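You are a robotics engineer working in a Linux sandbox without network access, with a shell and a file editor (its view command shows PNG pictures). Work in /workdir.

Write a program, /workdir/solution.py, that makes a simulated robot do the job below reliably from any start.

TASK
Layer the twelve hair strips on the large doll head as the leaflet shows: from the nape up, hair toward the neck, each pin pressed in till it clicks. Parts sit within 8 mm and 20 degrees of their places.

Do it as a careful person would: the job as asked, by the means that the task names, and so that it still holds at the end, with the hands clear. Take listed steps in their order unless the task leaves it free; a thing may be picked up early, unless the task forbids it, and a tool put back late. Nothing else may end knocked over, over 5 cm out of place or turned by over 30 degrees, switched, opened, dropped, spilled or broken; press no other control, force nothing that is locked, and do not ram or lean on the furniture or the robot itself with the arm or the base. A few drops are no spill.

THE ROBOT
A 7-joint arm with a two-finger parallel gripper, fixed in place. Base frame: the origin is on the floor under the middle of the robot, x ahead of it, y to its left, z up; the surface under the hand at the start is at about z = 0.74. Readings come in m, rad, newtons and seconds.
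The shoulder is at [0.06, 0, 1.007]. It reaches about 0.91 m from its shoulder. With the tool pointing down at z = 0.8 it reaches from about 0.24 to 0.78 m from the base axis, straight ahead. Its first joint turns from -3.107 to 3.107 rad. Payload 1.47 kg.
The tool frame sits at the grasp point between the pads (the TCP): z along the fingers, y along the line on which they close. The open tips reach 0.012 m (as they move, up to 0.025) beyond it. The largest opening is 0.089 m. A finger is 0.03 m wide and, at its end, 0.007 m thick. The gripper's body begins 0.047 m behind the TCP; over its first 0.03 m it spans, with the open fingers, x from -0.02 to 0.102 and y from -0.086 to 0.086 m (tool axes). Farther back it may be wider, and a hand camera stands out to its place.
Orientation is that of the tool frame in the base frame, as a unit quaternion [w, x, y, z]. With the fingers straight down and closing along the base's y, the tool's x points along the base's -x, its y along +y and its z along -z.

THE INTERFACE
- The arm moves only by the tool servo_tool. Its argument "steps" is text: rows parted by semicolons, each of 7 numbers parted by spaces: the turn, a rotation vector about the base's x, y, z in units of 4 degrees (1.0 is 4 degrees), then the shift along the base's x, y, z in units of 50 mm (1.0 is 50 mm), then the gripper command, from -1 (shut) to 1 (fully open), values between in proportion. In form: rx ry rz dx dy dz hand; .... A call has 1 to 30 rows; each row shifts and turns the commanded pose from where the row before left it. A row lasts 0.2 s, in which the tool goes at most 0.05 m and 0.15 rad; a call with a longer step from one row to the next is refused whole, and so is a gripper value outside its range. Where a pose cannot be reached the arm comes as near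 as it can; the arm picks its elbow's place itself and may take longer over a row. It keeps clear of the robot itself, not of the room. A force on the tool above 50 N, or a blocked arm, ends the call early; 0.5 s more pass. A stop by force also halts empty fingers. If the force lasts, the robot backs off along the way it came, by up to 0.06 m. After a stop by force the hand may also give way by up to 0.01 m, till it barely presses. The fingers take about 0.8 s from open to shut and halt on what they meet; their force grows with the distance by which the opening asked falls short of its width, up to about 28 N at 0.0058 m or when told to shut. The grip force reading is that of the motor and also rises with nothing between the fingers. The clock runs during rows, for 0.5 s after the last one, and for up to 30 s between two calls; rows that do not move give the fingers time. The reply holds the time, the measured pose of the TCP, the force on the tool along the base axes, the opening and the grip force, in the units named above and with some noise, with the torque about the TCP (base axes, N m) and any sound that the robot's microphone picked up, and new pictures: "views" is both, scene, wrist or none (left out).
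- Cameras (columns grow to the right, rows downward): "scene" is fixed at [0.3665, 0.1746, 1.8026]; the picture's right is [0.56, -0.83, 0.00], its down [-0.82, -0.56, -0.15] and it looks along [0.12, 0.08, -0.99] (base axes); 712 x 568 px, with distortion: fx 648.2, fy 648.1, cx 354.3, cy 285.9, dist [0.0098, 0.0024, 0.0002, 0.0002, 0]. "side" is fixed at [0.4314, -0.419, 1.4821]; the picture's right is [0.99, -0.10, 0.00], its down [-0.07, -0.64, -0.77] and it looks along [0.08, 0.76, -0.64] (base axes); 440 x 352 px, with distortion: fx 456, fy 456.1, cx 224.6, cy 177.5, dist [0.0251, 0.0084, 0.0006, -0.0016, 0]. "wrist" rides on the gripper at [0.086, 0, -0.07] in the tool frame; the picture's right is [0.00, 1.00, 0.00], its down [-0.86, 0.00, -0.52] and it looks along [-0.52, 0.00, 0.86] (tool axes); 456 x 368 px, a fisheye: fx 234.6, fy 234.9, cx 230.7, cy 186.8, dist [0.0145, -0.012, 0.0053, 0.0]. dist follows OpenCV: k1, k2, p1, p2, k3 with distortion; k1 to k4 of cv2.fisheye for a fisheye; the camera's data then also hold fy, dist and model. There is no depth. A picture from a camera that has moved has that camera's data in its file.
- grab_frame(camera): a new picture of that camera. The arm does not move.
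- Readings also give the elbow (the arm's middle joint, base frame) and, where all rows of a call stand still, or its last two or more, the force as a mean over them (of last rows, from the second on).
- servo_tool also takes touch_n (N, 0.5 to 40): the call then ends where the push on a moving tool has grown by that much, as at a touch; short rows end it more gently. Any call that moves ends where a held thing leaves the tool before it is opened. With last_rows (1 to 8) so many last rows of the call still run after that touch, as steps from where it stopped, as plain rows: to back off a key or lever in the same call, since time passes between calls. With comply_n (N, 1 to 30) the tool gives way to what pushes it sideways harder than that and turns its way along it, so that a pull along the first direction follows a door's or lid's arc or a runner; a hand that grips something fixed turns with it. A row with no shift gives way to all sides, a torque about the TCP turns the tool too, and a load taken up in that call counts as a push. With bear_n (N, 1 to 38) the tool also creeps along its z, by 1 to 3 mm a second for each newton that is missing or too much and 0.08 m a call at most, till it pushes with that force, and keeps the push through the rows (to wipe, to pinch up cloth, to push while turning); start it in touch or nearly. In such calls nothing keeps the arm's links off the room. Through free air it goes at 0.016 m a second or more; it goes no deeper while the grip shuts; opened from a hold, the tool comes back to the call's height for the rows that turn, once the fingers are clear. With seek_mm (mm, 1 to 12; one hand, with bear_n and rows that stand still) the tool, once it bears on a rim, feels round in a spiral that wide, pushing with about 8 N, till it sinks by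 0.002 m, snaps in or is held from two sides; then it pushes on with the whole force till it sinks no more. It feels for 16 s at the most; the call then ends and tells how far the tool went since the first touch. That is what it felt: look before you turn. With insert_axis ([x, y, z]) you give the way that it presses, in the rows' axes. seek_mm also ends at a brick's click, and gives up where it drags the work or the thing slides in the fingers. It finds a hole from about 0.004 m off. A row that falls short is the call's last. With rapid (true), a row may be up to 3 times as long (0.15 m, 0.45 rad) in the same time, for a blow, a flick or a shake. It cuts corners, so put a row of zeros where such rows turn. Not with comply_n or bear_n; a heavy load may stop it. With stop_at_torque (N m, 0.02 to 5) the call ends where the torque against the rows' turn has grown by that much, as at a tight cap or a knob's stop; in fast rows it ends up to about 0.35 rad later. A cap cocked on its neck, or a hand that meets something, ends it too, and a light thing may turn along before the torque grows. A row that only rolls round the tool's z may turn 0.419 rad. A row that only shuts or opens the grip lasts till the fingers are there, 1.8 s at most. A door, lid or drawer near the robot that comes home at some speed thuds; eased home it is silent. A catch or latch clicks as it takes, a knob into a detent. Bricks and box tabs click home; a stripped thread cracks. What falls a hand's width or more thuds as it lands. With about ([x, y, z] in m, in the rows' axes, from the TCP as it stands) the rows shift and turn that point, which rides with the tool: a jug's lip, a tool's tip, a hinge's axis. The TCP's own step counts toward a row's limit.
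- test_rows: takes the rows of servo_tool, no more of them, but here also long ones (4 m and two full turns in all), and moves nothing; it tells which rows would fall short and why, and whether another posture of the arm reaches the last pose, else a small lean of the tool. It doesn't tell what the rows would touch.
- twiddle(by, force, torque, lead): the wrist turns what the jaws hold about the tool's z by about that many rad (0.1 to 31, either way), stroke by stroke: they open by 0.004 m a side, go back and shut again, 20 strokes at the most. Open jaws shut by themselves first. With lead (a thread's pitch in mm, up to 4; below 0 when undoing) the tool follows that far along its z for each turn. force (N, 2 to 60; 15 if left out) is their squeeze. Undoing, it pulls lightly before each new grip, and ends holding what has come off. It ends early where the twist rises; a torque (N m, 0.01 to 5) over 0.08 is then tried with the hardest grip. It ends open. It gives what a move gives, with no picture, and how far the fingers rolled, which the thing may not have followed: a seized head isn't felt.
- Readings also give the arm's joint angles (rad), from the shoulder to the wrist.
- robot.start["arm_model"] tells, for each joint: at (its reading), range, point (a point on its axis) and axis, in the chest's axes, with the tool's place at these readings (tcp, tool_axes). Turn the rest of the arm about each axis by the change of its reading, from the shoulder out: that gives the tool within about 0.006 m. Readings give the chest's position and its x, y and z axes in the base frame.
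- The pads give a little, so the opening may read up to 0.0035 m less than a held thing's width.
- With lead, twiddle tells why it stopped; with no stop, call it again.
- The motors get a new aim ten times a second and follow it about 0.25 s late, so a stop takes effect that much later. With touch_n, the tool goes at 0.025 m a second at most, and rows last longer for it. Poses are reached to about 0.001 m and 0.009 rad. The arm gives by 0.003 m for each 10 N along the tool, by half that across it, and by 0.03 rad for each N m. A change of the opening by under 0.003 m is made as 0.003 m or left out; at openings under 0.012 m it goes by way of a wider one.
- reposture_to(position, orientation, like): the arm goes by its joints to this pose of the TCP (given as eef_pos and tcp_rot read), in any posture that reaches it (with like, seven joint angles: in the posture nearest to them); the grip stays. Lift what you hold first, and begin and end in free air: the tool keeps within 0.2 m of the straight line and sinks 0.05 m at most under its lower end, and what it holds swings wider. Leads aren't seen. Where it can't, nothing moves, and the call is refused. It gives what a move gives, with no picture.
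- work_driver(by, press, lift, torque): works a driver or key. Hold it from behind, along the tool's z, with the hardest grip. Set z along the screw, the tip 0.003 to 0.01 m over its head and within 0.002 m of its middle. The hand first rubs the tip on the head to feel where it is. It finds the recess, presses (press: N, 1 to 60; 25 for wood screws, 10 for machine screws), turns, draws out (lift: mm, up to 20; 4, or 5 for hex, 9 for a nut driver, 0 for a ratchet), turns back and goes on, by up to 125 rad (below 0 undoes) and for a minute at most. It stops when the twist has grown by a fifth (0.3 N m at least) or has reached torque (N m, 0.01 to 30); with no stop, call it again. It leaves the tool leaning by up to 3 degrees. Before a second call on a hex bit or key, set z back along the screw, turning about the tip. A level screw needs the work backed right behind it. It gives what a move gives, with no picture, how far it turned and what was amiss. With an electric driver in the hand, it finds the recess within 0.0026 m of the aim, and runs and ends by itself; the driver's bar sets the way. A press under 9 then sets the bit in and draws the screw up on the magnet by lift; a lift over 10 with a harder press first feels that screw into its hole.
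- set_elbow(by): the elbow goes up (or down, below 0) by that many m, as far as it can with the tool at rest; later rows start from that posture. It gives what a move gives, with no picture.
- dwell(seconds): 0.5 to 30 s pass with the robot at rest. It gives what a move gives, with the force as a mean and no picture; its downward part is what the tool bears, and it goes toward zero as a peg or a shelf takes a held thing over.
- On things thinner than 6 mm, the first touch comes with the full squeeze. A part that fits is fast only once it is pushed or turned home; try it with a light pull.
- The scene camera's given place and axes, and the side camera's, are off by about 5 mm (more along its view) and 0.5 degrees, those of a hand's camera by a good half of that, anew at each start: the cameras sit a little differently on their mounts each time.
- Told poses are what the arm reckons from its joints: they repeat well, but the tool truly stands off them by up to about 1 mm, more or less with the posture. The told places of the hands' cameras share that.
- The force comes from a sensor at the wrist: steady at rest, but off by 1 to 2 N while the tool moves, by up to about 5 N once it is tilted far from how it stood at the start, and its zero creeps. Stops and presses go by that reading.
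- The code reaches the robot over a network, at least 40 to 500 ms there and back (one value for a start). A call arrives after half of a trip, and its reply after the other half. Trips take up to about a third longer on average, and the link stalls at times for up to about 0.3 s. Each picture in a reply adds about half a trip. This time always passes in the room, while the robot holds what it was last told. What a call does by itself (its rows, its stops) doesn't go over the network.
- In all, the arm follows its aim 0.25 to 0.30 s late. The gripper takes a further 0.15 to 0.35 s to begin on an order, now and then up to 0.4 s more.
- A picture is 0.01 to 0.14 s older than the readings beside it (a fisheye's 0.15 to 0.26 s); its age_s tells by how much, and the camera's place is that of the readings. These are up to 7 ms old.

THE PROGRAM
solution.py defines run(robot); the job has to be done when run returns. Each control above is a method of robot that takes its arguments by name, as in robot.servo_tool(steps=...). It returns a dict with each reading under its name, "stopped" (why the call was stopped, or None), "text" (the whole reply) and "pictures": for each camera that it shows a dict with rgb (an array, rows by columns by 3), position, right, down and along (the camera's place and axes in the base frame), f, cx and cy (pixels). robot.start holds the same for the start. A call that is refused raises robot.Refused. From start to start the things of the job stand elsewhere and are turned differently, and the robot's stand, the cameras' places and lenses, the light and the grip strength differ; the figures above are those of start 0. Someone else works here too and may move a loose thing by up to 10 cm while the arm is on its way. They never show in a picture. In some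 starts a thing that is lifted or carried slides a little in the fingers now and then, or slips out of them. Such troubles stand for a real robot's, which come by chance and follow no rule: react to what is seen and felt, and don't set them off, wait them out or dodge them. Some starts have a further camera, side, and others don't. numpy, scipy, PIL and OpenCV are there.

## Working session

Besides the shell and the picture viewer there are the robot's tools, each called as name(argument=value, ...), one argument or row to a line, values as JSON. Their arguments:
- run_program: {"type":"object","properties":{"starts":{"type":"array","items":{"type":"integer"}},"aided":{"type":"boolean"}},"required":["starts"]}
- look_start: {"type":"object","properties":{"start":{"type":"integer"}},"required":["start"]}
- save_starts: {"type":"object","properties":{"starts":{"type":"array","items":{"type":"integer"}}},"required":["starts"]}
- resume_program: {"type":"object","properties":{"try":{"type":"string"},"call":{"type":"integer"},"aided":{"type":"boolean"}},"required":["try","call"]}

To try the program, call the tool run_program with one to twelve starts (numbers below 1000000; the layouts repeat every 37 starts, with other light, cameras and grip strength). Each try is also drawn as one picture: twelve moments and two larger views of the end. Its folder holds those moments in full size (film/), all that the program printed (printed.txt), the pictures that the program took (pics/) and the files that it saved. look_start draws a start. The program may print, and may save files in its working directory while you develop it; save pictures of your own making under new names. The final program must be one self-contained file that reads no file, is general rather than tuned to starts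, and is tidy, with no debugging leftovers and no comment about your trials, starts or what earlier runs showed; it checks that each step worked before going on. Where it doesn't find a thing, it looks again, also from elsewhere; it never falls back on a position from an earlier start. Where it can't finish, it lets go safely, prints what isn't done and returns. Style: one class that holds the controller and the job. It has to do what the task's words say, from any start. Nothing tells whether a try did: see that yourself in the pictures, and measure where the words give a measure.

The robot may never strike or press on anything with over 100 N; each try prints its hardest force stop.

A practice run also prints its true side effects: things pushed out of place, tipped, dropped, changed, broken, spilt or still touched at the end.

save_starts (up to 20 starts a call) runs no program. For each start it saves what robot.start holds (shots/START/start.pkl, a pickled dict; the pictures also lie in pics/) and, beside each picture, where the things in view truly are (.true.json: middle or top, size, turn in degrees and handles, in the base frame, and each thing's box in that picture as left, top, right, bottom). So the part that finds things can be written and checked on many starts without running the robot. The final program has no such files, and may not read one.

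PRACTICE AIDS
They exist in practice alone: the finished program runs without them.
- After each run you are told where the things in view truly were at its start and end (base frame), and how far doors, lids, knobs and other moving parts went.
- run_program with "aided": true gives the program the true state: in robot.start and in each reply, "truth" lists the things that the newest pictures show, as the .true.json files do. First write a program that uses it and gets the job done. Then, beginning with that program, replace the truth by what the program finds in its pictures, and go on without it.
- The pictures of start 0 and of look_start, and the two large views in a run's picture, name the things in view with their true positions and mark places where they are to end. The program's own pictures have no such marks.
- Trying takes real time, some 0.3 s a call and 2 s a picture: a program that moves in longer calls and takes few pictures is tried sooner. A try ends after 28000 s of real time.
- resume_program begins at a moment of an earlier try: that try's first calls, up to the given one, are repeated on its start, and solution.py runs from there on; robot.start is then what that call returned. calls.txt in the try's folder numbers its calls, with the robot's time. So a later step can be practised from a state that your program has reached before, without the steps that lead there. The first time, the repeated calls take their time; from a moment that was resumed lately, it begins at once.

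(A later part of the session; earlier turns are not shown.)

```bash
cd /workdir; cat src/a_head.py src/b_strip.py
```

```text
"""Pins twelve hair strips into a doll head, row by row from the nape up.

Frames (4 x 4 matrices, metres):
  station  on the table under the middle of the head, x from the neck to the crown, z up
  strip    where the pin leaves the bound end, y along the hair, z against the pin
  tool     as the robot gives it, with the hand camera on its +x side
"""
import time
from functools import cache
from itertools import islice, permutations, product
from types import SimpleNamespace

import cv2
import numpy as np
from scipy.optimize import least_squares
from scipy.spatial import cKDTree
from scipy.spatial.transform import Rotation

MM = 0.001
TABLE_Z = 0.74
FULL_OPENING = 0.0888
CAMERA_AT = np.array([0.086, 0.0, -0.07])
CAMERA_LEAN = 31.1

HEAD_RADIUS = 65 * MM
HEAD_CENTRE = np.array([0, 0, 86]) * MM
CROWN_AXIS = np.array([np.cos(np.radians(18)), 0, np.sin(np.radians(18))])
ROW_ANGLES = (100, 82, 64, 46)
HOLE_PITCH = 30.75 * MM
RACK_HOLES = np.array([[-75 + 56 * k, y, 14] for y in (-125, 125) for k in range(6)]) * MM

# The fixture as boxes (x, y and z ranges in mm), each mirrored in y.
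FIXTURE_BOXES = np.array([
    [[-103, 233], [109, 177], [-20, 14]],        # rack
    [[-95, 225], [142.5, 147.5], [-20, 21]],     # its rib
    [[-114, 45], [-44, 44], [-20, 10]],          # foot of the stand
    [[-111, -90], [-20, 20], [-20, 73]],         # its post
]) * MM
FIXTURE_BALLS = np.array([
    [0, 0, 86, 65],                              # head
    [-6, 55, 83, 19],                            # ear
    [-60, 0, 66, 26],                            # neck
    [-75, 0, 62, 27],
    [0, 0, 0, 44],                               # cradle
]) * MM
# What belongs to the neighbouring jobs stays outside these bounds.
NEIGHBOUR_BOXES = np.array([
    [[-110, 230], [247, 295], [-20, 17]],
    [[-40, 15], [-360, -310], [-20, 40]],
    [[-40, 140], [-620, -400], [-20, 115]],
]) * MM
LEAFLET_FOOT, LEAFLET_LEAN, LEAFLET_HEIGHT, WALL_X = 237 * MM, np.radians(28), 0.275, 0.43
TABLE_FRONT, TABLE_SEAM = -157 * MM, -224 * MM


def pose(rotation=None, position=(0, 0, 0)):
    """Homogeneous matrices from (stacks of) rotations and positions."""
    rotation = np.eye(3) if rotation is None else np.asarray(rotation, float)
    position = np.asarray(position, float)
    out = np.zeros(np.broadcast_shapes(rotation.shape[:-2], position.shape[:-1]) + (4, 4))
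    out[..., :3, :3], out[..., :3, 3], out[..., 3, 3] = rotation, position, 1
    return out


def shift(x=0.0, y=0.0, z=0.0):
    return pose(None, np.stack(np.broadcast_arrays(x, y, z), -1))


def turn(axis, degrees):
    vector = np.radians(np.asarray(degrees, float))[..., None] * np.eye(3)["xyz".index(axis)]
    return pose(Rotation.from_rotvec(vector).as_matrix())


def twist(x):
    """A shift x[:3] and a rotation vector x[3:6] as one pose."""
    return pose(Rotation.from_rotvec(x[3:6]).as_matrix(), x[:3])


def inverse(frame):
    back = np.swapaxes(frame[..., :3, :3], -1, -2)
    return pose(back, -(back @ frame[..., :3, 3:])[..., 0])


def apply(frame, points):
    return points @ np.swapaxes(frame[..., :3, :3], -1, -2) + frame[..., None, :3, 3]


def unit(v):
    return v / (np.linalg.norm(v, axis=-1, keepdims=True) + 1e-12)


def angle_between(a, b):
    """Degrees between the orientations of two (stacks of) poses."""
    trace = (a[..., :3, :3] * b[..., :3, :3]).sum((-1, -2))
    return np.degrees(np.arccos(np.clip((trace - 1) / 2, -1, 1)))


def straight_line(a, b, count):
    """Poses from a to b, both included."""
    t = np.linspace(0, 1, count)[:, None]
    vector = Rotation.from_matrix(b[:3, :3] @ a[:3, :3].T).as_rotvec()
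    return pose(Rotation.from_rotvec(t * vector).as_matrix() @ a[:3, :3], a[:3, 3] + t * (b[:3, 3] - a[:3, 3]))


def hand_down(yaw, pitch=0.0, roll=0.0):
    """Fingers down, the camera on the side given by yaw; a positive pitch raises the camera."""
    return turn("z", yaw) @ turn("x", 180) @ turn("y", pitch) @ turn("x", roll)


def box_distance(points, box):
    out = np.abs(points - box.mean(1)) - (box[:, 1] - box[:, 0]) / 2
    return np.sqrt((np.maximum(out, 0) ** 2).sum(-1)) + np.minimum(out.max(-1), 0)


def seats():
    """Where the strips belong in the station frame, nape row first."""
    back = np.array([-CROWN_AXIS[2], 0, CROWN_AXIS[0]])
    out = []
    for polar, side in product(np.radians(ROW_ANGLES), (-1, 0, 1)):
        around = side * HOLE_PITCH / (HEAD_RADIUS * np.sin(polar))
        normal = np.cos(polar) * CROWN_AXIS + np.sin(polar) * (np.cos(around) * back + [0, np.sin(around), 0])
        hair = unit(normal * (normal @ CROWN_AXIS) - CROWN_AXIS)
        out.append(pose(np.c_[np.cross(hair, normal), hair, normal], HEAD_CENTRE + HEAD_RADIUS * normal))
    return np.array(out)


def fingertip(opening):
    """How far the fingertips reach beyond the tool's origin."""
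    return np.sqrt((55 * MM) ** 2 - (opening / 2 - 9 * MM) ** 2) - 30 * MM


def hand_model():
    """Balls that cover the hand: x, y, z and radius in the tool frame, and the share of a finger's travel each makes."""
    fingers = [[x, 0.01 + outer * (7 + 0.42 * back), -back, 0, 1] for outer in (0, 1)
               for back, xs in ((0, (-15, -9, -3, 3, 9, 15)), (6, (-15, 15)), (14, (-15, 0, 15)), (25, (-15, 15)),
                                (38, (-15, 0, 15))) for x in xs]
    links = [[x, y, z, radius, share] for x in (-6, 6) for y, z, radius, share in ((29, -61, 17, 1), (35, -76, 16, 0.5))]
    links += [[0, 14, -47, 17, 1]]
    body = [[0, 10, -66, 22, 0], [0, 30, -66, 22, 0], [0, 23, -96, 31, 0], [0, 10, -125, 39, 0]]
    body += [[x, y, -90, 20, 0] for x in (-20, 20) for y in (12, 34)]
    body += [[x, y, -50, 4, 0] for x in (-17, 17) for y in (10, 28, 43)]
    camera = [[90, 0, -77, 24, 0], [70, 0, -105, 12, 0], [50, 0, -122, 12, 0]]
    wrist = [[-36, 0, -108, 20, 0], [-36, 0, -132, 20, 0], [0, 0, -96, 31, 0], [0, 0, -160, 40, 0],
             [0, 0, -190, 44, 0], [0, 0, -225, 50, 0], [0, 0, -255, 50, 0]]
    half = np.array(fingers + links + body)
    return np.vstack([half, half * [1, -1, 1, 1, 1], camera, wrist]) * [MM, MM, MM, MM, 1]


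def hand_points(opening):
    """The centres of the hand's balls at this opening, or at each of several."""
    opening = np.asarray(opening, float)[..., None]
    x, y, z, _, share = HAND.T
    return np.stack(np.broadcast_arrays(x, y + np.sign(y) * share * opening / 2, z + share * fingertip(opening)), -1)


def make_view(picture, correction=None):
    """A picture with its camera; the correction is applied in the camera's own axes."""
    u, _, vt = np.linalg.svd(np.c_[picture["right"], picture["down"], picture["along"]])
    told = pose(u @ vt, picture["position"])
    return SimpleNamespace(
        rgb=np.asarray(picture["rgb"]), told=told, frame=told if correction is None else told @ correction,
        focal=np.array([picture["f"], picture.get("fy", picture["f"])]),
        centre=np.array([picture["cx"], picture["cy"]]),
        dist=np.asarray(picture.get("dist", np.zeros(5)), float), fisheye=picture.get("model") == "fisheye")


def radial(view, t):
    """The lens's stretch at the angle (fisheye) or slope t."""
    k = view.dist[:4] if view.fisheye else view.dist[[0, 1, 4]]
    return np.polyval(np.r_[k[::-1], 1], t * t)


def project(view, points):
    local = (points - view.frame[:3, 3]) @ view.frame[:3, :3]
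    r = np.hypot(local[..., 0], local[..., 1]) + 1e-12
    t = np.arctan2(r, local[..., 2]) if view.fisheye else r / np.maximum(local[..., 2], 1e-3)
    return local[..., :2] * (t * radial(view, t) / r)[..., None] * view.focal + view.centre


def rays(view, pixels):
    m = (np.asarray(pixels, float) - view.centre) / view.focal
    r = t = np.hypot(m[..., 0], m[..., 1]) + 1e-12
    for _ in range(4):
        t = r / radial(view, t)
    t = t if view.fisheye else np.arctan(t)
    return np.concatenate([m * (np.sin(t) / r)[..., None], np.cos(t)[..., None]], -1) @ view.frame[:3, :3].T


def on_level(view, pixels, z):
    """Where the rays through these pixels meet the height z."""
    d = rays(view, pixels)
    return view.frame[:3, 3] + d * ((z - view.frame[2, 3]) / np.minimum(d[..., 2], -1e-3))[..., None]


def sample(image, pixels):
    """Bilinear samples of a one-channel image."""
    x = np.clip(pixels[..., 0], 0, image.shape[1] - 1.001)
    y = np.clip(pixels[..., 1], 0, image.shape[0] - 1.001)
    i, j = y.astype(int), x.astype(int)
    x, y = x - j, y - i
    return ((image[i, j] * (1 - x) + image[i, j + 1] * x) * (1 - y)
            + (image[i + 1, j] * (1 - x) + image[i + 1, j + 1] * x) * y)


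def dark_dots(view, size):
    """Sub-pixel centres of dark dots about `size` pixels across, and the map of their contrast."""
    grey = view.rgb.astype(np.float32).mean(2)
    reach = 2 * int(round(1.3 * size)) + 1
    ground = cv2.morphologyEx(cv2.GaussianBlur(grey, (0, 0), 0.8), cv2.MORPH_CLOSE,
                              cv2.getStructuringElement(cv2.MORPH_ELLIPSE, (reach, reach)))
    fine = cv2.GaussianBlur(grey, (0, 0), max(0.9, size / 4.5))
    contrast = (ground - fine) / (ground + 30)
    peaks = (fine == cv2.erode(fine, np.ones((5, 5)))) & (contrast > 0.18)
    y, x = np.nonzero(peaks[1:-1, 1:-1])
    y, x = y + 1, x + 1
    dx = (fine[y, x - 1] - fine[y, x + 1]) / (2 * (fine[y, x - 1] + fine[y, x + 1]) - 4 * fine[y, x] + 1e-6)
    dy = (fine[y - 1, x] - fine[y + 1, x]) / (2 * (fine[y - 1, x] + fine[y + 1, x]) - 4 * fine[y, x] + 1e-6)
    return np.c_[x + dx, y + dy], contrast


SEATS, HAND = seats(), hand_model()
TIP_CORNERS = np.flatnonzero((np.abs(HAND[:, 0]) == 15 * MM) & (HAND[:, 2] == 0))
CAMERA = pose(None, CAMERA_AT) @ turn("y", -CAMERA_LEAN) @ turn("z", 90)
FREE_AIR = 0.04
# Changes of the shoulder and the elbow that raise the hand.
RAISES = np.array([[0, -shoulder, 0, elbow, 0, 0, 0] for shoulder, elbow in
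                   ((0.1, 0), (0.2, -0.2), (0.25, 0.12), (0.45, 0), (0.5, 0.35), (0.8, 0.4))])
# Pictures of the station: the point looked at (mm), the distance, and the hand's yaw and pitch.
SURVEY = (((0, 0, 80), 0.22, 0, 52), ((-40, 170, 10), 0.22, 70, 10), ((150, 150, 10), 0.24, 30, 20),
          ((30, 0, 50), 0.26, 85, 10), ((20, 0, 80), 0.2, 0, 5), ((30, 0, 50), 0.26, -85, 10),
          ((150, -160, 10), 0.24, -30, 20), ((-40, -180, 10), 0.22, -70, 10))
STRIP_MIDDLE = np.array([[0, 19.5, 0]]) * MM
STRIP_CENTRE = np.array([[0, 14, 5]]) * MM
PIN_TIP = np.array([0, 0, -10.3]) * MM
SEAT_HEIGHT = 2.2 * MM
LYING = shift(z=9.8 * MM) @ turn("x", -18)
# The hair as it feels, in mm: y, height of its middle, half width, half thickness.
SHELL = np.array([[5, 6.6, 9.4, 1.4], [10, 7.8, 11, 1.3], [16, 9.3, 12.6, 1.3], [21, 9.2, 13.1, 1.3], [27, 7.8, 13.3, 1.2],
                  [33, 6.1, 13.6, 1.1], [38, 5, 13.9, 0.9], [42.3, 4.2, 14, 0.7]])
BOUND_END = np.array([PIN_TIP / MM, [0, 0, -5], *product((-9, 0, 9), (-3.5, 3.5), (0, 8))]) * MM
STRIP_BODY = np.vstack([BOUND_END, np.array([[width * i, y, z + half * j] for y, z, width, half in SHELL
                                             for i, j in product((-1, 0, 1), (-1, 1))]) * MM])
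STRIP_RIM = STRIP_BODY[[0, 2, 4, 10, 12, 20, 24, 32, 36, 44, 48, 56, 58, 60]]
STRIP_BOXES = np.array([[[-2, 2], [-2, 2], [-10, 0]], [[-9, 9], [-3.5, 5], [0, 8]], [[-11, 11], [5, 12], [5, 9.5]],
                        [[-13, 13], [12, 28], [6.5, 10.7]], [[-14, 14], [28, 42.5], [3.4, 8.8]]]) * MM
GRASP = [("name", "U7"), ("tool", float, (4, 4)), ("width", float), ("cost", float), ("skew", float)]
HOVER, RELEASE, POISED = 28 * MM, 12 * MM, 12 * MM
PUT_PITCHES = (1.15, 0.9, 0.4)
RED, GOOD_FIT = 0.19, 50
PATCH, PATCH_PIXEL = 180, 0.5 * MM
# The hair as it looks, in mm: y, height of its middle, half width, half thickness.
HAIR = np.array([[5, 5.3, 11.3, 2.7], [10, 7.1, 14.3, 2.1], [16, 8.3, 16.7, 2.1], [24, 7.8, 17.6, 2.5],
                 [32, 4.9, 19, 2.6], [41.5, 1, 19, 3.2]])


def strip_balls(rows, columns):
    """Balls (x, y, z, radius, weight) that make up the red part of a strip: its bound end and its hair."""
    across = np.linspace(-1, 1, columns)
    ring = [(t, i, j) for t in across for i in (-1, 1) for j in (-1, 1)]
    ring += [(t, i, j) for t in (-1, 1) for i, j in ((0, 1), (0, -1), (1, 0), (-1, 0))]
    balls = [[7.05 * t, 1.9 * i, 4.4 + 2.4 * j, 2, 2] for t, i, j in ring]
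    for y in np.linspace(HAIR[0, 0], HAIR[-1, 0], rows):
        z, width, radius = (np.interp(y, HAIR[:, 0], column) for column in HAIR.T[1:])
        balls += [[(width - radius) * t, y, z - 0.65 * t * t, radius, 1 if y < 35 else 0.4] for t in across]
    return np.array(balls) * [MM, MM, MM, MM, 1]


def redness(view):
    red, green, blue = np.moveaxis(view.rgb.astype(np.float32), 2, 0)
    return (red - 1.5 * green + 0.5 * blue) / (red + green + 12)


def patch_cells(spots):
    """Row and column in a patch of places given in metres from its middle."""
    cells = np.clip(np.round(spots / PATCH_PIXEL + (PATCH - 1) / 2), 0, PATCH - 1).astype(int)
    return cells[..., 1], cells[..., 0]


def outline_misses(patch, points, balls, stride):
    """How far balls stick out of the red, and how far its edge lies off the balls.

    Gives the misses, their weights, the ball of each and the direction in which moving it adds to the miss."""
    local = (points - patch.eye) @ patch.axes.T
    scale = patch.reach / local[..., 2]
    spots, radii = local[..., :2] * scale[..., None], balls[:, 3] * scale
    outward = patch.slope[patch_cells(spots)]
    excess = sample(patch.distance, spots / PATCH_PIXEL + (PATCH - 1) / 2) + radii
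    seen = patch.cover[patch_cells(spots + outward * radii[..., None])] > local[..., 2] - balls[:, 3]
    edge = patch.edge[::stride]
    offsets = (spots[:, None, :, 0] - edge[:, None, 0]), (spots[:, None, :, 1] - edge[:, None, 1])
    gaps = np.sqrt(offsets[0] ** 2 + offsets[1] ** 2) - radii[:, None]
    nearest, each = gaps.argmin(2), np.arange(len(points))[:, None]
    ball = np.hstack([np.broadcast_to(np.arange(len(balls)), excess.shape), nearest])
    flat = np.hstack([outward, unit(spots[each, nearest] - edge)])
    depth = -((flat * spots[each, ball]).sum(-1) + radii[each, ball]) / patch.reach
    weights = np.hstack([seen * 150 / len(balls), np.full(nearest.shape, float(stride))]) * balls[ball, 4]
    return np.hstack([excess, gaps.min(2)]), weights, ball, np.dstack([flat, depth]) @ patch.axes


def pad_cover(points, offsets, depths, margin):
    """How many of the points (tool axes) a pad covers, for each sideways offset and each depth of its tip."""
    across = np.clip((15 * MM - np.abs(points[:, None, :, 0] - offsets[:, None])) / margin, 0, 1)
    along = np.clip((depths - points[:, :, 2:]) / margin, 0, 1)
    return across @ along


def grasp_kinds():
    """Ways to take a strip: name, hand, the places (mm) for one pad and the other, the share of them
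    that a pad has to cover, what to keep off, and reluctance."""
    edge = np.array([[np.interp(y, SHELL[:, 0], SHELL[:, 2]), y, np.interp(y, SHELL[:, 0], SHELL[:, 1]) - 0.7]
                     for y in range(12, 42, 3)])
    side = np.array(list(product([9], (-3, -1, 1), (2, 3.5, 5.5, 7))))
    front, tips = (np.array(list(product(range(-8, 9, 2), [y], zs))) for y, zs in ((-3.5, (1, 7)), (42.5, (3.7, 4.7))))
    face = np.array(list(product((-9, -3, 3, 9), (11, 18, 26, 35), [0])))
    none, mirror = np.zeros((0, 3)), [-1, 1, 1]
    return (("end", hand_down(-90), side, side * mirror, 0.35, STRIP_BODY[len(BOUND_END):] / MM - [0, 1.2, 0], 0),
            ("hair", hand_down(-90), edge, edge * mirror, 0.35, none, 0.5),
            ("length", hand_down(0), front, tips, 0.2, none, 0.5),
            ("faces", turn("x", -6) @ hand_down(0, 0, 90), face + [0, 0, 5], face + [0, 0, 10], 0.35, BOUND_END / MM, 1.2))


def grasp_table():
    """Grasps of a strip as a record array; `tool` is the tool's pose in the strip frame."""
    offsets, depths = np.arange(-30, 31) * MM, np.arange(-15, 22, 0.5) * MM
    skews = np.array([(0, 0)] + [(a * i, a * j) for a in (-28, -14, 14, 28) for i, j in ((1, 0), (0, 1))]
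                     + [(-7, 0), (7, 0)])
    angles, skews = map(np.array, zip(*product(np.arange(-180, 180, 7.5), skews)))
    rows, halves = [], turn("z", [0, 180])
    for name, hand, one, other, least, avoid, reluctance in grasp_kinds():
        frames = (pose(None, np.mean([one, other], (0, 1)) * MM) @ hand @ turn("y", angles)
                  @ turn("x", skews[:, 0]) @ turn("z", skews[:, 1]))
        one, other, avoid, body = (apply(inverse(frames), p) for p in (one * MM, other * MM, avoid * MM, STRIP_BODY))
        cover = np.minimum(*(pad_cover(p, offsets, depths - 1.5 * MM, 2 * MM) for p in (one, other))) / one.shape[1]
        usable = (cover >= least) & (pad_cover(avoid, offsets, depths, 0.1 * MM) == 0)
        for k in np.nonzero(usable.any((1, 2)))[0]:
            merits = (np.where(usable[k], cover[k] - shallow * depths - aside * offsets[:, None] - offsets[:, None] ** 2, -99)
                      for shallow, aside in ((20, 0), (130, 0), (900, 0), (60, 150), (60, -150), (300, 120), (300, -120)))
            for i, j in sorted({np.unravel_index(merit.argmax(), merit.shape) for merit in merits}):
                under = (np.abs(body[k, :, 0] - offsets[i]) < 17 * MM) & (body[k, :, 2] < depths[j] + 2 * MM)
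                spread = np.r_[body[k, under, 1], one[k, :, 1].mean(), other[k, :, 1].mean()]
                width, skew = np.ptp(spread), np.abs(skews[k]).sum()
                tool = frames[k] @ shift(offsets[i], spread.min() + width / 2, depths[j] - fingertip(width))
                cost = reluctance + 3 * (1 - cover[k, i, j]) + skew / 10
                rows += [(name, tool @ half, width, cost, skew) for half in halves]
    grasps = np.rec.array(rows, dtype=GRASP)
    grasps.cost += laying(grasps.tool, grasps.width)[1]
    return grasps


def laying(tools, widths, steepest=PUT_PITCHES[0]):
    """How to lay a strip down, pin downward or as nearly so as the hand can lean, from each of these grasps.

    Gives the tool poses over a level frame on the table, and how poor each way is."""
    lying = turn("x", -9) @ tools
    up = lying[:, 2, :3]
    pitch = np.clip(np.arctan2(up[:, 0], -up[:, 2]), -0.48, steepest)
    roll = np.clip(np.arcsin(np.clip(-up[:, 1], -1, 1)), -0.45, 0.45)
    best = np.c_[np.sin(pitch) * np.cos(roll), -np.sin(roll), -np.cos(pitch) * np.cos(roll)]
    short = np.arccos(np.clip((up * best).sum(1), -1, 1))
    lying = lying @ pose(Rotation.from_rotvec(unit(np.cross(best, up)) * short[:, None]).as_matrix())
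    strips = lying @ inverse(tools)
    lowest = apply(strips, STRIP_BODY)[..., 2].min(1)
    hand = apply(lying, hand_points(widths + RELEASE))[..., 2] - HAND[:, 3] - np.where(HAND[:, 3] > 0, 10 * MM, 3.5 * MM)
    fall = np.maximum(lowest - hand.min(1), 0.7 * MM)
    middles = apply(strips, STRIP_MIDDLE)[:, 0]
    upended = np.abs(strips[:, 2, 1])
    falls_back = strips[:, 2, 2] < 0.8 * upended - 0.15
    poor = fall / (10 * MM) + (short > 0.2) * (2 + 3 * short + 4 * upended) + 7 * falls_back
    return shift(-middles[:, 0], 19 * MM - middles[:, 1], fall - lowest) @ lying, poor


def pinning_grasps():
    """Grasps across the bound end, the camera in front of it, with which the pin can be pressed home."""
    rows = []
    for lean, corner in product(range(-14, 50, 7), (1.3, 2.8)):
        height = np.interp(lean, (-14, 14), (4.5, 7.3))
        depth = (height - corner + lean / 40) * MM / np.cos(np.radians(lean))
        tool = shift(0, 3.2 * MM, height * MM) @ hand_down(-90, lean) @ shift(15 * MM, 0, depth - fingertip(18 * MM))
        rows.append(("pinning", tool, 18 * MM, (lean / 20) ** 2 + (corner - 1.3) / 2, 0))
    return np.rec.array(rows, dtype=GRASP)


def finger_travel(tools, ways, points, margin=0.0):
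    """How far the shut fingers of each tool pose go along its way till they meet each point; infinite if they miss it."""
    local = apply(inverse(tools), points)
    way = (ways[:, None] @ tools[:, :3, :3]) + 1e-9
    low = (local - [15 * MM + margin, 7.5 * MM + margin, fingertip(0) - 1.2 * MM + margin]) / way
    high = (local + [15 * MM + margin, 7.5 * MM + margin, 20 * MM]) / way
    enter, leave = np.minimum(low, high).max(-1), np.maximum(low, high).min(-1)
    return np.where(enter < leave, enter, np.inf)


def give_way(frames, contacts, steps):
    """Where lying strips slide and turn to as a point of each is made to take a level step."""
    arms = (contacts - apply(frames, STRIP_CENTRE)[:, 0]) * [1, 1, 0]
    angles = np.cross(arms, steps)[:, 2] / ((17 * MM) ** 2 + (arms ** 2).sum(1))
    return pose(None, contacts + steps) @ turn("z", np.degrees(angles)) @ pose(None, -contacts) @ frames


FINGERTIPS = np.array(list(product((-15, -5, 5, 15), (-7.5, 7.5), [fingertip(0) / MM]))) * MM
PUSH_LEANS = np.array([lean for lean in product((-28, -14, 0, 14, 28, 42), range(-42, 43, 14)) if np.hypot(*lean) < 45])
COARSE_BALLS, FINE_BALLS = strip_balls(7, 5), strip_balls(17, 9)
PINNING, CARRYING = pinning_grasps(), grasp_table()
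```

```bash
cd /workdir; cat src/c_arm.py src/d_station.py
```

```text
Stuck = TimeoutError


class DollHairJob:
    """Drives the arm and does the job."""

    def __init__(self, robot):
        self.robot = robot
        start = robot.start
        model, chest = start["arm_model"], pose(np.transpose(start["chest axes"]), start["chest position"])
        u, _, vt = np.linalg.svd(np.transpose(model["tool_axes"]))
        self.model_joints, self.limits = np.array(model["at"]), np.array(model["range"])
        self.model_points = apply(chest, np.array(model["point"]))
        self.model_axes = unit(np.array(model["axis"]) @ chest[:3, :3].T)
        self.model_tool = chest @ pose(u @ vt, model["tcp"])
        self.clicked = self.popped = False
        self.note(start)
        self.aim = self.tool
        self.opening = self.width
        self.camera_fix = np.eye(4)
        self.station = self.places = None
        self.loose = []
        self.seated = []
        self.held = None
        self.chance = np.random.default_rng(0)

    # ---------------------------------------------------------------- kinematics

    def forward(self, joints):
        """Tool poses, and a point and the axis of each joint, for rows of joint angles."""
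        frame, points, axes = np.tile(np.eye(4), (len(joints), 1, 1)), [], []
        for k, (point, axis) in enumerate(zip(self.model_points, self.model_axes)):
            points.append(frame[:, :3, :3] @ point + frame[:, :3, 3])
            axes.append(frame[:, :3, :3] @ axis)
            angle = (joints[:, k] - self.model_joints[k])[:, None, None]
            cross = np.cross(np.eye(3), axis)
            spin = np.eye(3) + np.sin(angle) * cross + (1 - np.cos(angle)) * (cross @ cross)
            frame = frame @ pose(spin, point - spin @ point)
        return frame @ self.model_tool, np.stack(points, 1), np.stack(axes, 1)

    def solve(self, tools, seed=None):
        """Joint angles for tool poses, the elbow upright unless seeded, and which of them are usable."""
        if seed is None:
            away = tools[:, :3, 3] - 0.2 * tools[:, :3, 2] - self.model_points[0]
            bearing = np.arctan2(away[:, 1], away[:, 0])
            yaw = np.arctan2(tools[:, 1, 0] + tools[:, 0, 1], tools[:, 0, 0] - tools[:, 1, 1])
            joints = np.tile([0, 0.3, 0, 1.7, 0, 1.1, 0], (len(tools), 1))
            joints[:, 0], joints[:, 6] = bearing, (bearing - yaw + np.pi) % (2 * np.pi) - np.pi
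        else:
            joints = np.broadcast_to(seed, (len(tools), 7)).copy()
        low, high = self.limits[:, 0] + 0.04, self.limits[:, 1] - 0.04
        for step in range(26):
            at, points, axes = self.forward(joints)
            error = np.c_[tools[:, :3, 3] - at[:, :3, 3],
                          0.3 * Rotation.from_matrix(tools[:, :3, :3] @ np.swapaxes(at[:, :3, :3], 1, 2)).as_rotvec()]
            columns = np.concatenate([np.cross(axes, at[:, None, :3, 3] - points), 0.3 * axes], 2)
            wish = np.zeros_like(joints)
            if seed is None and step < 20:
                wish[:, 2], wish[:, 4] = -0.4 * joints[:, 2], -0.1 * joints[:, 4]
                wish[:, 6] = np.clip(joints[:, 6], -2.8, 2.8) - joints[:, 6]
            rest = error - (wish[:, None] @ columns)[:, 0]
            gram = np.swapaxes(columns, 1, 2) @ columns + 2e-4 * np.eye(6)
            change = wish + (columns @ np.linalg.solve(gram, rest[..., None]))[..., 0]
            change *= np.minimum(1, 0.35 / (np.abs(change).max(1, keepdims=True) + 1e-9))
            joints = np.clip(joints + change, low, high)
        usable = np.linalg.norm(error, axis=1) < 0.5 * MM
        if seed is None:
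            usable &= (joints[:, 3] > 0.42) & (np.abs(joints[:, 2]) < 1.7) & (self.self_clearance(joints) > 0)
        return joints, usable

    def self_clearance(self, joints):
        """Room between the hand and the robot's own column, upper arm and forearm."""
        tools, points, _ = self.forward(joints)
        probes = apply(tools, np.array([[0.09, 0, -0.077], [0, 0, -0.03], [0, 0, -0.11], [0, 0, -0.2]]))
        radii = np.array([0.03, 0.06, 0.055, 0.05])
        shoulder, elbow, wrist = points[:, 0], points[:, 3], points[:, 5]
        room = []
        for a, b, radius, count in ((shoulder - [0, 0, 0.4], shoulder, 0.09, 4), (shoulder, elbow, 0.08, 4),
                                    (elbow, wrist, 0.06, 2)):
            along, offset = (b - a)[:, None], probes[:, :count] - a[:, None]
            t = np.clip((offset * along).sum(-1) / (along ** 2).sum(-1), 0, 1)[..., None]
            room.append((np.linalg.norm(offset - t * along, axis=-1) - radius - radii[:count]).min(1))
        return np.min(room, 0)

    # ---------------------------------------------------------------- clearance

    def fixture_distance(self, points, table=True):
        """Distance from points to the table, the head on its stand and the racks."""
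        p = (points - self.station[:3, 3]) @ self.station[:3, :3]
        p[..., 1] = np.abs(p[..., 1])
        distance = p[..., 2] + (0 if table else 1)
        for box in FIXTURE_BOXES:
            np.minimum(distance, box_distance(p, box), out=distance)
        for ball in FIXTURE_BALLS:
            np.minimum(distance, np.sqrt(((p - ball[:3]) ** 2).sum(-1)) - ball[3], out=distance)
        return distance

    def room_distance(self, points, table=True):
        """Distance from points to the fixture, the leaflets, the wall and the neighbours' things."""
        p = (points - self.station[:3, 3]) @ self.station[:3, :3]
        leaflet = (LEAFLET_FOOT - p[..., 0]) * np.cos(LEAFLET_LEAN) + p[..., 2] * np.sin(LEAFLET_LEAN)
        distance = np.minimum(np.maximum(leaflet, p[..., 2] - LEAFLET_HEIGHT), WALL_X - p[..., 0])
        for box in NEIGHBOUR_BOXES:
            np.minimum(distance, box_distance(p, box), out=distance)
        return np.minimum(distance, self.fixture_distance(points, table))

    @staticmethod
    def strips_distance(points, strips):
        """Distance from points to the nearest of these strip poses; it is exact up to 45 mm."""
        distance = np.full(points.shape[:-1], 1.0)
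        for strip in strips:
            near = ((points - apply(strip, STRIP_MIDDLE)) ** 2).sum(-1) < 0.075 ** 2
            local = apply(inverse(strip), points[near])
            distance[near] = np.min([distance[near]] + [box_distance(local, box) for box in STRIP_BOXES], 0)
        return distance

    def hand_clearance(self, tools, opening, strips=()):
        """For each tool pose the room round the fingers and the room round the rest of the hand."""
        points = apply(tools, hand_points(opening))
        room = np.minimum(self.room_distance(points), self.strips_distance(points, strips)) - HAND[:, 3]
        return room[:, HAND[:, 3] == 0].min(1), room[:, HAND[:, 3] > 0].min(1)

    def arm_clearance(self, joints):
        """For each posture the room round the wrist and the forearm."""
        _, points, _ = self.forward(joints)
        t = np.linspace(0, 1, 6)[:, None]
        return self.room_distance(points[:, None, 5] * (1 - t) + points[:, None, 3] * t).min(1) - 0.075

    def travel_clearance(self, tools, opening=None):
        """The least room round the hand and what it holds, for each tool pose."""
        if self.station is None:
            return tools[:, 2, 3] - TABLE_Z - 0.25
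        room = np.minimum(*self.hand_clearance(tools, opening or max(self.opening, self.width), self.other_strips()))
        if self.held is not None:
            points = apply(tools @ self.held, STRIP_BODY)
            room = np.minimum(room, self.room_distance(points).min(1))
            room = np.minimum(room, self.strips_distance(points, self.other_strips()).min(1))
        return room

    def other_strips(self, but=None):
        return [s.frame for s in self.loose if s is not but] + [self.station @ SEATS[k] for k in self.seated]

    # ---------------------------------------------------------------- motion

    def note(self, reply):
        w, x, y, z = reply["tcp_rot"]
        self.tool = pose(Rotation.from_quat([x, y, z, w]).as_matrix(), reply["eef_pos"])
        self.joints = np.array(reply["joint angles"])
        self.width, self.stopped = reply["grip_width"], reply.get("stopped")
        self.force = np.array(reply.get("mean force") or reply["wrist_force"])
        heard = "".join(line for line in reply["text"].splitlines() if line.startswith("heard"))
        self.clicked, self.popped = self.clicked or "snap" in heard, self.popped or "pop" in heard

    def send(self, poses, **options):
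        """Sends poses, the first being the present aim, as rows."""
        grip = np.clip(2 * self.opening / FULL_OPENING - 1, -1, 1)
        spins = Rotation.from_matrix(poses[1:, :3, :3] @ np.swapaxes(poses[:-1, :3, :3], 1, 2)).as_rotvec(degrees=True)
        rows = np.c_[spins / 4, np.diff(poses[:, :3, 3], axis=0) / 0.05, np.full(len(spins), grip)]
        self.note(self.robot.servo_tool(steps="; ".join(" ".join(f"{v:.5f}" for v in row) for row in rows), **options))
        self.aim = poses[-1]
        if self.stopped:
            passed = np.concatenate([straight_line(a, b, 21) for a, b in zip(poses[:-1], poses[1:])])
            miss = np.linalg.norm(passed[:, :3, 3] - self.tool[:3, 3], axis=1) + MM * angle_between(passed, self.tool)
            self.aim = passed[miss.argmin()]

    def move(self, *targets, step=0.03, rest=0, **options):
        """Goes straight through the targets; True if nothing stopped it."""
        poses = [self.aim]
        for target in targets:
            rows = max(np.linalg.norm(target[:3, 3] - poses[-1][:3, 3]) / step, angle_between(target, poses[-1]) / 7)
            poses += list(straight_line(poses[-1], target, max(1, int(np.ceil(rows - 1e-6))) + 1)[1:])
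        poses = np.array(poses + [poses[-1]] * rest)
        for first in range(0, len(poses) - 1, 30):
            self.send(poses[first:first + 31], **options)
            if self.stopped:
                return False
        return True

    def set_opening(self, opening):
        self.opening = opening
        self.move(self.aim)

    def settle(self):
        """In free air, makes up for what the commanded pose has drifted from the aim in stops."""
        target = self.aim
        for _ in range(2):
            if np.linalg.norm(self.tool[:3, 3] - target[:3, 3]) > 0.6 * MM or angle_between(self.tool, target) > 0.6:
                self.aim = self.tool
                self.move(target, rest=1)

    def arrived(self, target):
        return np.linalg.norm(self.tool[:3, 3] - target[:3, 3]) < 3 * MM and angle_between(self.tool, target) < 1.5

    def way_out(self, tool, joints, opening=None):
        """A pose in free air, and its posture, that a straight move joins to this one; None if there is none."""
        room = self.travel_clearance(tool[None], opening)[0]
        if room >= FREE_AIR or self.station is None:
            return tool, joints
        inward = (self.model_points[0] - tool[:3, 3]) * [1, 1, 0]
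        off_head = (tool[:3, 3] - self.station[:3, 3]) * [1, 1, 0]
        ways = unit(np.array([[0, 0, 1], -tool[:3, 2], unit(inward) + [0, 0, 1], unit(inward) + [0, 0, 0.4],
                              unit(off_head) + [0, 0, 1], unit(off_head) + [0, 0, 0.3]]))
        lengths = np.arange(1, 16) * 0.01
        tools = (pose(None, ways[:, None] * lengths[:, None]) @ tool).reshape(-1, 4, 4)
        rooms = self.travel_clearance(tools, opening).reshape(len(ways), -1)
        postures, usable = self.solve(tools, joints)
        open_way = np.cumprod(usable.reshape(rooms.shape) & (rooms > min(room, 0.01) - 0.5 * MM), axis=1) > 0
        merit = np.where(open_way, np.minimum(rooms, FREE_AIR) - 0.02 * lengths, -1).ravel()
        best = merit.argmax()
        return (tools[best], postures[best]) if merit[best] > 0.6 * FREE_AIR else None

    def posture_clearance(self, joints):
        room = np.minimum(self.travel_clearance(self.forward(joints)[0]), self.self_clearance(joints) + FREE_AIR)
        return room if self.station is None else np.minimum(room, self.arm_clearance(joints) + 0.5 * FREE_AIR)

    def swing_is_clear(self, a, b):
        room = self.posture_clearance(np.linspace(a, b, 3 + int(np.abs(b - a).max() / 0.05)))
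        return room.min() >= min(0.6 * FREE_AIR, room[0] - MM, room[-1] - MM)

    def route(self, a, b):
        """Postures through which the arm swings clear from a to b; None if none is found."""
        if self.swing_is_clear(a, b):
            return [b]
        stops = (np.array([a, (a + b) / 2, b])[:, None] + RAISES).reshape(-1, 7)
        stops = np.clip(stops, self.limits[:, 0] + 0.1, self.limits[:, 1] - 0.1)
        stops = np.vstack([a, b, stops[self.posture_clearance(stops) > FREE_AIR]])
        between = range(2, len(stops))
        paths = [[0, k, 1] for k in between] + [[0, *pair, 1] for pair in permutations(between, 2)]
        is_clear = cache(lambda i, j: self.swing_is_clear(stops[i], stops[j]))
        for path in sorted(paths, key=lambda path: len(path) + np.abs(np.diff(stops[path], axis=0)).sum()):
            if all(map(is_clear, path[:-1], path[1:])):
                return stops[path[1:]]
        return None

    def swing(self, joints, target=None):
        """Goes by the joints to a posture, whose tool pose is the target."""
        target = self.forward(joints[None])[0][0] if target is None else target
        x, y, z, w = Rotation.from_matrix(target[:3, :3]).as_quat().tolist()
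        try:
            self.note(self.robot.reposture_to(position=target[:3, 3].tolist(), orientation=[w, x, y, z],
                                              like=joints.tolist()))
            self.aim = self.tool if self.stopped else target
        except self.robot.Refused:
            path = np.linspace(self.joints, joints, 2 + int(np.abs(joints - self.joints).max() / 0.3))
            self.move(*self.forward(path)[0][1:-1], target)
        if not self.stopped and np.linalg.norm((self.tool - target)[:3, 3]) < 0.03 and angle_between(self.tool, target) < 8:
            self.settle()
        if self.stopped or not self.arrived(target):
            self.aim = self.tool
            return False
        return True

    def go(self, target):
        """Brings the tool to the target by way of free air; True if it got there."""
        (posture,), (usable,) = self.solve(target[None])
        if not usable:
            return False
        if np.linalg.norm(self.tool[:3, 3] - self.aim[:3, 3]) > MM or angle_between(self.tool, self.aim) > 0.8:
            self.aim = self.tool
        if self.station is not None and np.abs(posture - self.joints).max() < 0.6:
            room = self.travel_clearance(straight_line(self.aim, target, 20))
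            if room.min() >= min(0.012, room[0], room[-1]) - 0.5 * MM:
                return self.move(target, rest=1) and self.arrived(target)
        leave = self.way_out(self.aim, self.joints)
        if leave and leave[0] is not self.aim:
            self.move(leave[0])
        enter, posture = self.way_out(target, posture) or (target, posture)
        for _ in range(4):
            stops = self.route(self.joints, posture)
            if stops is None or not self.swing(stops[0], enter if len(stops) == 1 else None):
                break
            if len(stops) == 1:
                return enter is target or (self.move(target, rest=1) and self.arrived(target))
        return False

    # ---------------------------------------------------------------- the station

    def look(self, camera="wrist"):
        """A picture, taken after the arm has stood still for longer than a picture's age."""
        time.sleep(0.3)
        view = make_view(self.robot.grab_frame(camera=camera)["pictures"][camera],
                         self.camera_fix if camera == "wrist" else None)
        if camera == "wrist":
            view.opening = self.width
            view.red, view.hidden = redness(view), self.hidden(view)
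            self.tool = view.told @ inverse(CAMERA)
        return view

    @staticmethod
    def facing(point, distance, attitudes, raised=0.0):
        """Tool poses with these attitudes whose camera sees the point, so many degrees above its axis."""
        sight = (CAMERA @ turn("x", raised) @ shift(z=distance))[:3, 3]
        return pose(attitudes[..., :3, :3], point - attitudes[..., :3, :3] @ sight)

    @staticmethod
    def find_head(view):
        """The station frame that best explains the dark dots of a picture as the head's holes, and its score."""
        top = TABLE_Z + SEATS[4, 2, 3]
        distance = np.linalg.norm(on_level(view, view.centre, top) - view.frame[:3, 3])
        dots, contrast = dark_dots(view, np.clip(view.focal[0] * 4.5 * MM / distance, 3, 6))
        pale = cv2.medianBlur(np.ascontiguousarray(view.rgb.min(2)), 11)
        dots = dots[sample(pale, dots) > 0.55 * np.percentile(pale, 99)]
        middles = on_level(view, dots, top)
        middles = middles[np.hypot(middles[:, 0], middles[:, 1]) < 1.0]
        if not len(middles):
            return None, 0.0
        normals = SEATS[:, :3, 2]
        around = np.radians(np.arange(0, 360, 30))
        rim = np.c_[0.85 * np.cos(around), 0.85 * np.sin(around), np.full(12, 0.527)]
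        pattern = HEAD_CENTRE + HEAD_RADIUS * np.vstack([normals, unit(normals[:-3] + normals[3:]), rim])
        dark = np.minimum(cv2.dilate(contrast, np.ones((3, 3))), 0.4)
        plain = cv2.GaussianBlur(contrast, (0, 0), 1.0)
        best = None, 0.0
        for yaw in range(0, 360, 3):
            frames = pose(None, middles) @ turn("z", yaw) @ pose(None, -SEATS[4, :3, 3])
            pixels = project(view, apply(frames, pattern))
            score = sample(dark, pixels[:, :12]).mean(1) - 1.5 * sample(plain, pixels[:, 12:]).mean(1)
            if score.max() > best[1]:
                best = frames[score.argmax()], score.max()
        return best

    def locate_station(self):
        """Finds the head roughly: in the start's pictures, else with the arm elsewhere."""
        views = [make_view(picture) for picture in self.robot.start["pictures"].values()]
        for bearing in (None, 0, 45, -45, 90, -90):
            if bearing is not None:
                outlook = turn("z", bearing) @ shift(0.36, 0, TABLE_Z + 0.38) @ hand_down(0, 40)
                self.go(outlook)
                views = [self.look(camera) for camera in self.robot.start["pictures"]]
            frame, score = max(map(self.find_head, views), key=lambda found: found[1])
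            if score > 0.27:
                self.station = frame
                return True
        return False

    def survey(self, wanted, stray=0.0):
        """Pictures of the station from several sides, each up to so many degrees off the usual one."""
        views = []
        self.set_opening(0)
        for (x, y, z), distance, yaw, pitch in wanted:
            yaw, pitch = (yaw, pitch) + stray * self.chance.uniform(-1, 1, 2) * [1, 0.4]
            options = np.array(list(product((0, -20, 20), (0, -10, 10, -20), (0, 0.04))))
            options = options[np.argsort(np.abs(options) @ [0.5, 1, 300], kind="stable")]
            point = apply(self.station, np.array([[x, y, z]]) * MM)[0]
            tools = np.array([self.facing(point, distance + further, self.station @ hand_down(yaw + dy, pitch + dp), 8)
                              for dy, dp, further in options])
            usable = self.solve(tools)[1] & (self.travel_clearance(tools) > 0.035)
            if any(self.go(tool) for tool in tools[usable][:3]):
                views.append(self.look())
        return views

    def match_holes(self, view, dots, tolerance):
        """Pairs of a hole of the head or the racks (station frame) and the dot that shows it."""
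        holes = np.vstack([SEATS[:, :3, 3], RACK_HOLES])
        normals = np.vstack([SEATS[:, :3, 2], np.tile([0, 0, 1], (len(RACK_HOLES), 1))]) @ self.station[:3, :3].T
        points = apply(self.station, holes)
        pixels = project(view, points)
        miss, nearest = cKDTree(dots).query(pixels)
        good = (miss < tolerance) & ((unit(view.frame[:3, 3] - points) * normals).sum(1) > 0.6)
        good &= sample(view.hidden, pixels) == 0
        good[12:] &= ~self.behind_head(view.frame[:3, 3], points[12:])
        return holes[good], dots[nearest[good]]

    def calibrate(self, views):
        """Fits the station's place and the hand camera's mounting error to the holes; True if they fit."""
        if len(views) < 3:
            return False
        frame, score = max(map(self.find_head, views), key=lambda found: found[1])
        if score < 0.2:
            return False
        self.station = frame
        top = apply(self.station, SEATS[4:5, :3, 3])[0]
        dots = [dark_dots(view, view.focal[0] * 4.5 * MM / np.linalg.norm(top - view.frame[:3, 3]))[0] for view in views]
        first, x = self.station, np.zeros(10)
        spread = np.r_[[4 * MM] * 3, [0.008] * 3, 0.02, 0.02, 0.4 * MM, 3]

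        def adopt(x):
            self.camera_fix, self.station = twist(x[:6]), first @ shift(*x[6:9]) @ turn("z", x[9])
            for view in views:
                view.frame = view.told @ self.camera_fix

        def misses(x):
            adopt(x)
            return np.concatenate([(project(view, apply(self.station, holes)) - seen).ravel()
                                   for view, (holes, seen) in zip(views, pairs)] + [0.5 * x / spread])

        for tolerance in (8, 4, 2, 1.5):
            pairs = [self.match_holes(view, found, tolerance) for view, found in zip(views, dots)]
            x = least_squares(misses, x, x_scale=spread, loss="soft_l1", f_scale=0.5).x
            error = misses(x)[:-len(x)]
        return sum(len(holes) >= 10 for holes, _ in pairs) >= 3 and np.sqrt(np.mean(error ** 2)) < 0.6

    def behind_head(self, eye, points, margin=3 * MM):
        """Which points the head hides from an eye."""
        centre = apply(self.station, HEAD_CENTRE[None])[0]
        line = points - eye
        t = np.clip(((centre - eye) * line).sum(-1) / (line ** 2).sum(-1), 0, 1)[..., None]
        return (np.linalg.norm(eye + t * line - centre, axis=-1) < HEAD_RADIUS + margin) & (t[..., 0] < 1)

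    @staticmethod
    def hidden(view):
        """Mask of the pixels that the hand covers or that lie outside the lens's circle."""
        mask = np.ones(view.rgb.shape[:2], np.uint8)
        cv2.circle(mask, tuple(np.round(view.centre).astype(int).tolist()), int(1.01 * view.focal[0]), 0, -1)
        mask[[0, -1]] = mask[:, [0, -1]] = 1
        inner, tip = view.opening / 2 / MM, fingertip(view.opening) / MM
        parts = [list(product((-20, 21), range(-60, 61, 20), (-46, -60)))]
        for side in (-1, 1):
            parts.append([(x, side * (inner + y), tip - z) for x, y, z in product((-16, 16), (0, 7.5), (-0.5, 40))])
            parts.append([(x, side * (inner + y), tip - z) for x, y, z in product((-10, 10), (5, 13), (15, 40))])
            parts.append([(x, side * (inner + y), tip - z) for x in (-15, 16)
                          for y, z in ((2, 36), (19, 36), (2, 75), (42, 58), (42, 75))])
        for part in parts:
            pixels = project(view, apply(view.told @ inverse(CAMERA), np.array(part) * MM))
            cv2.fillConvexPoly(mask, cv2.convexHull(np.round(pixels).astype(np.int32)), 1)
        return mask
```

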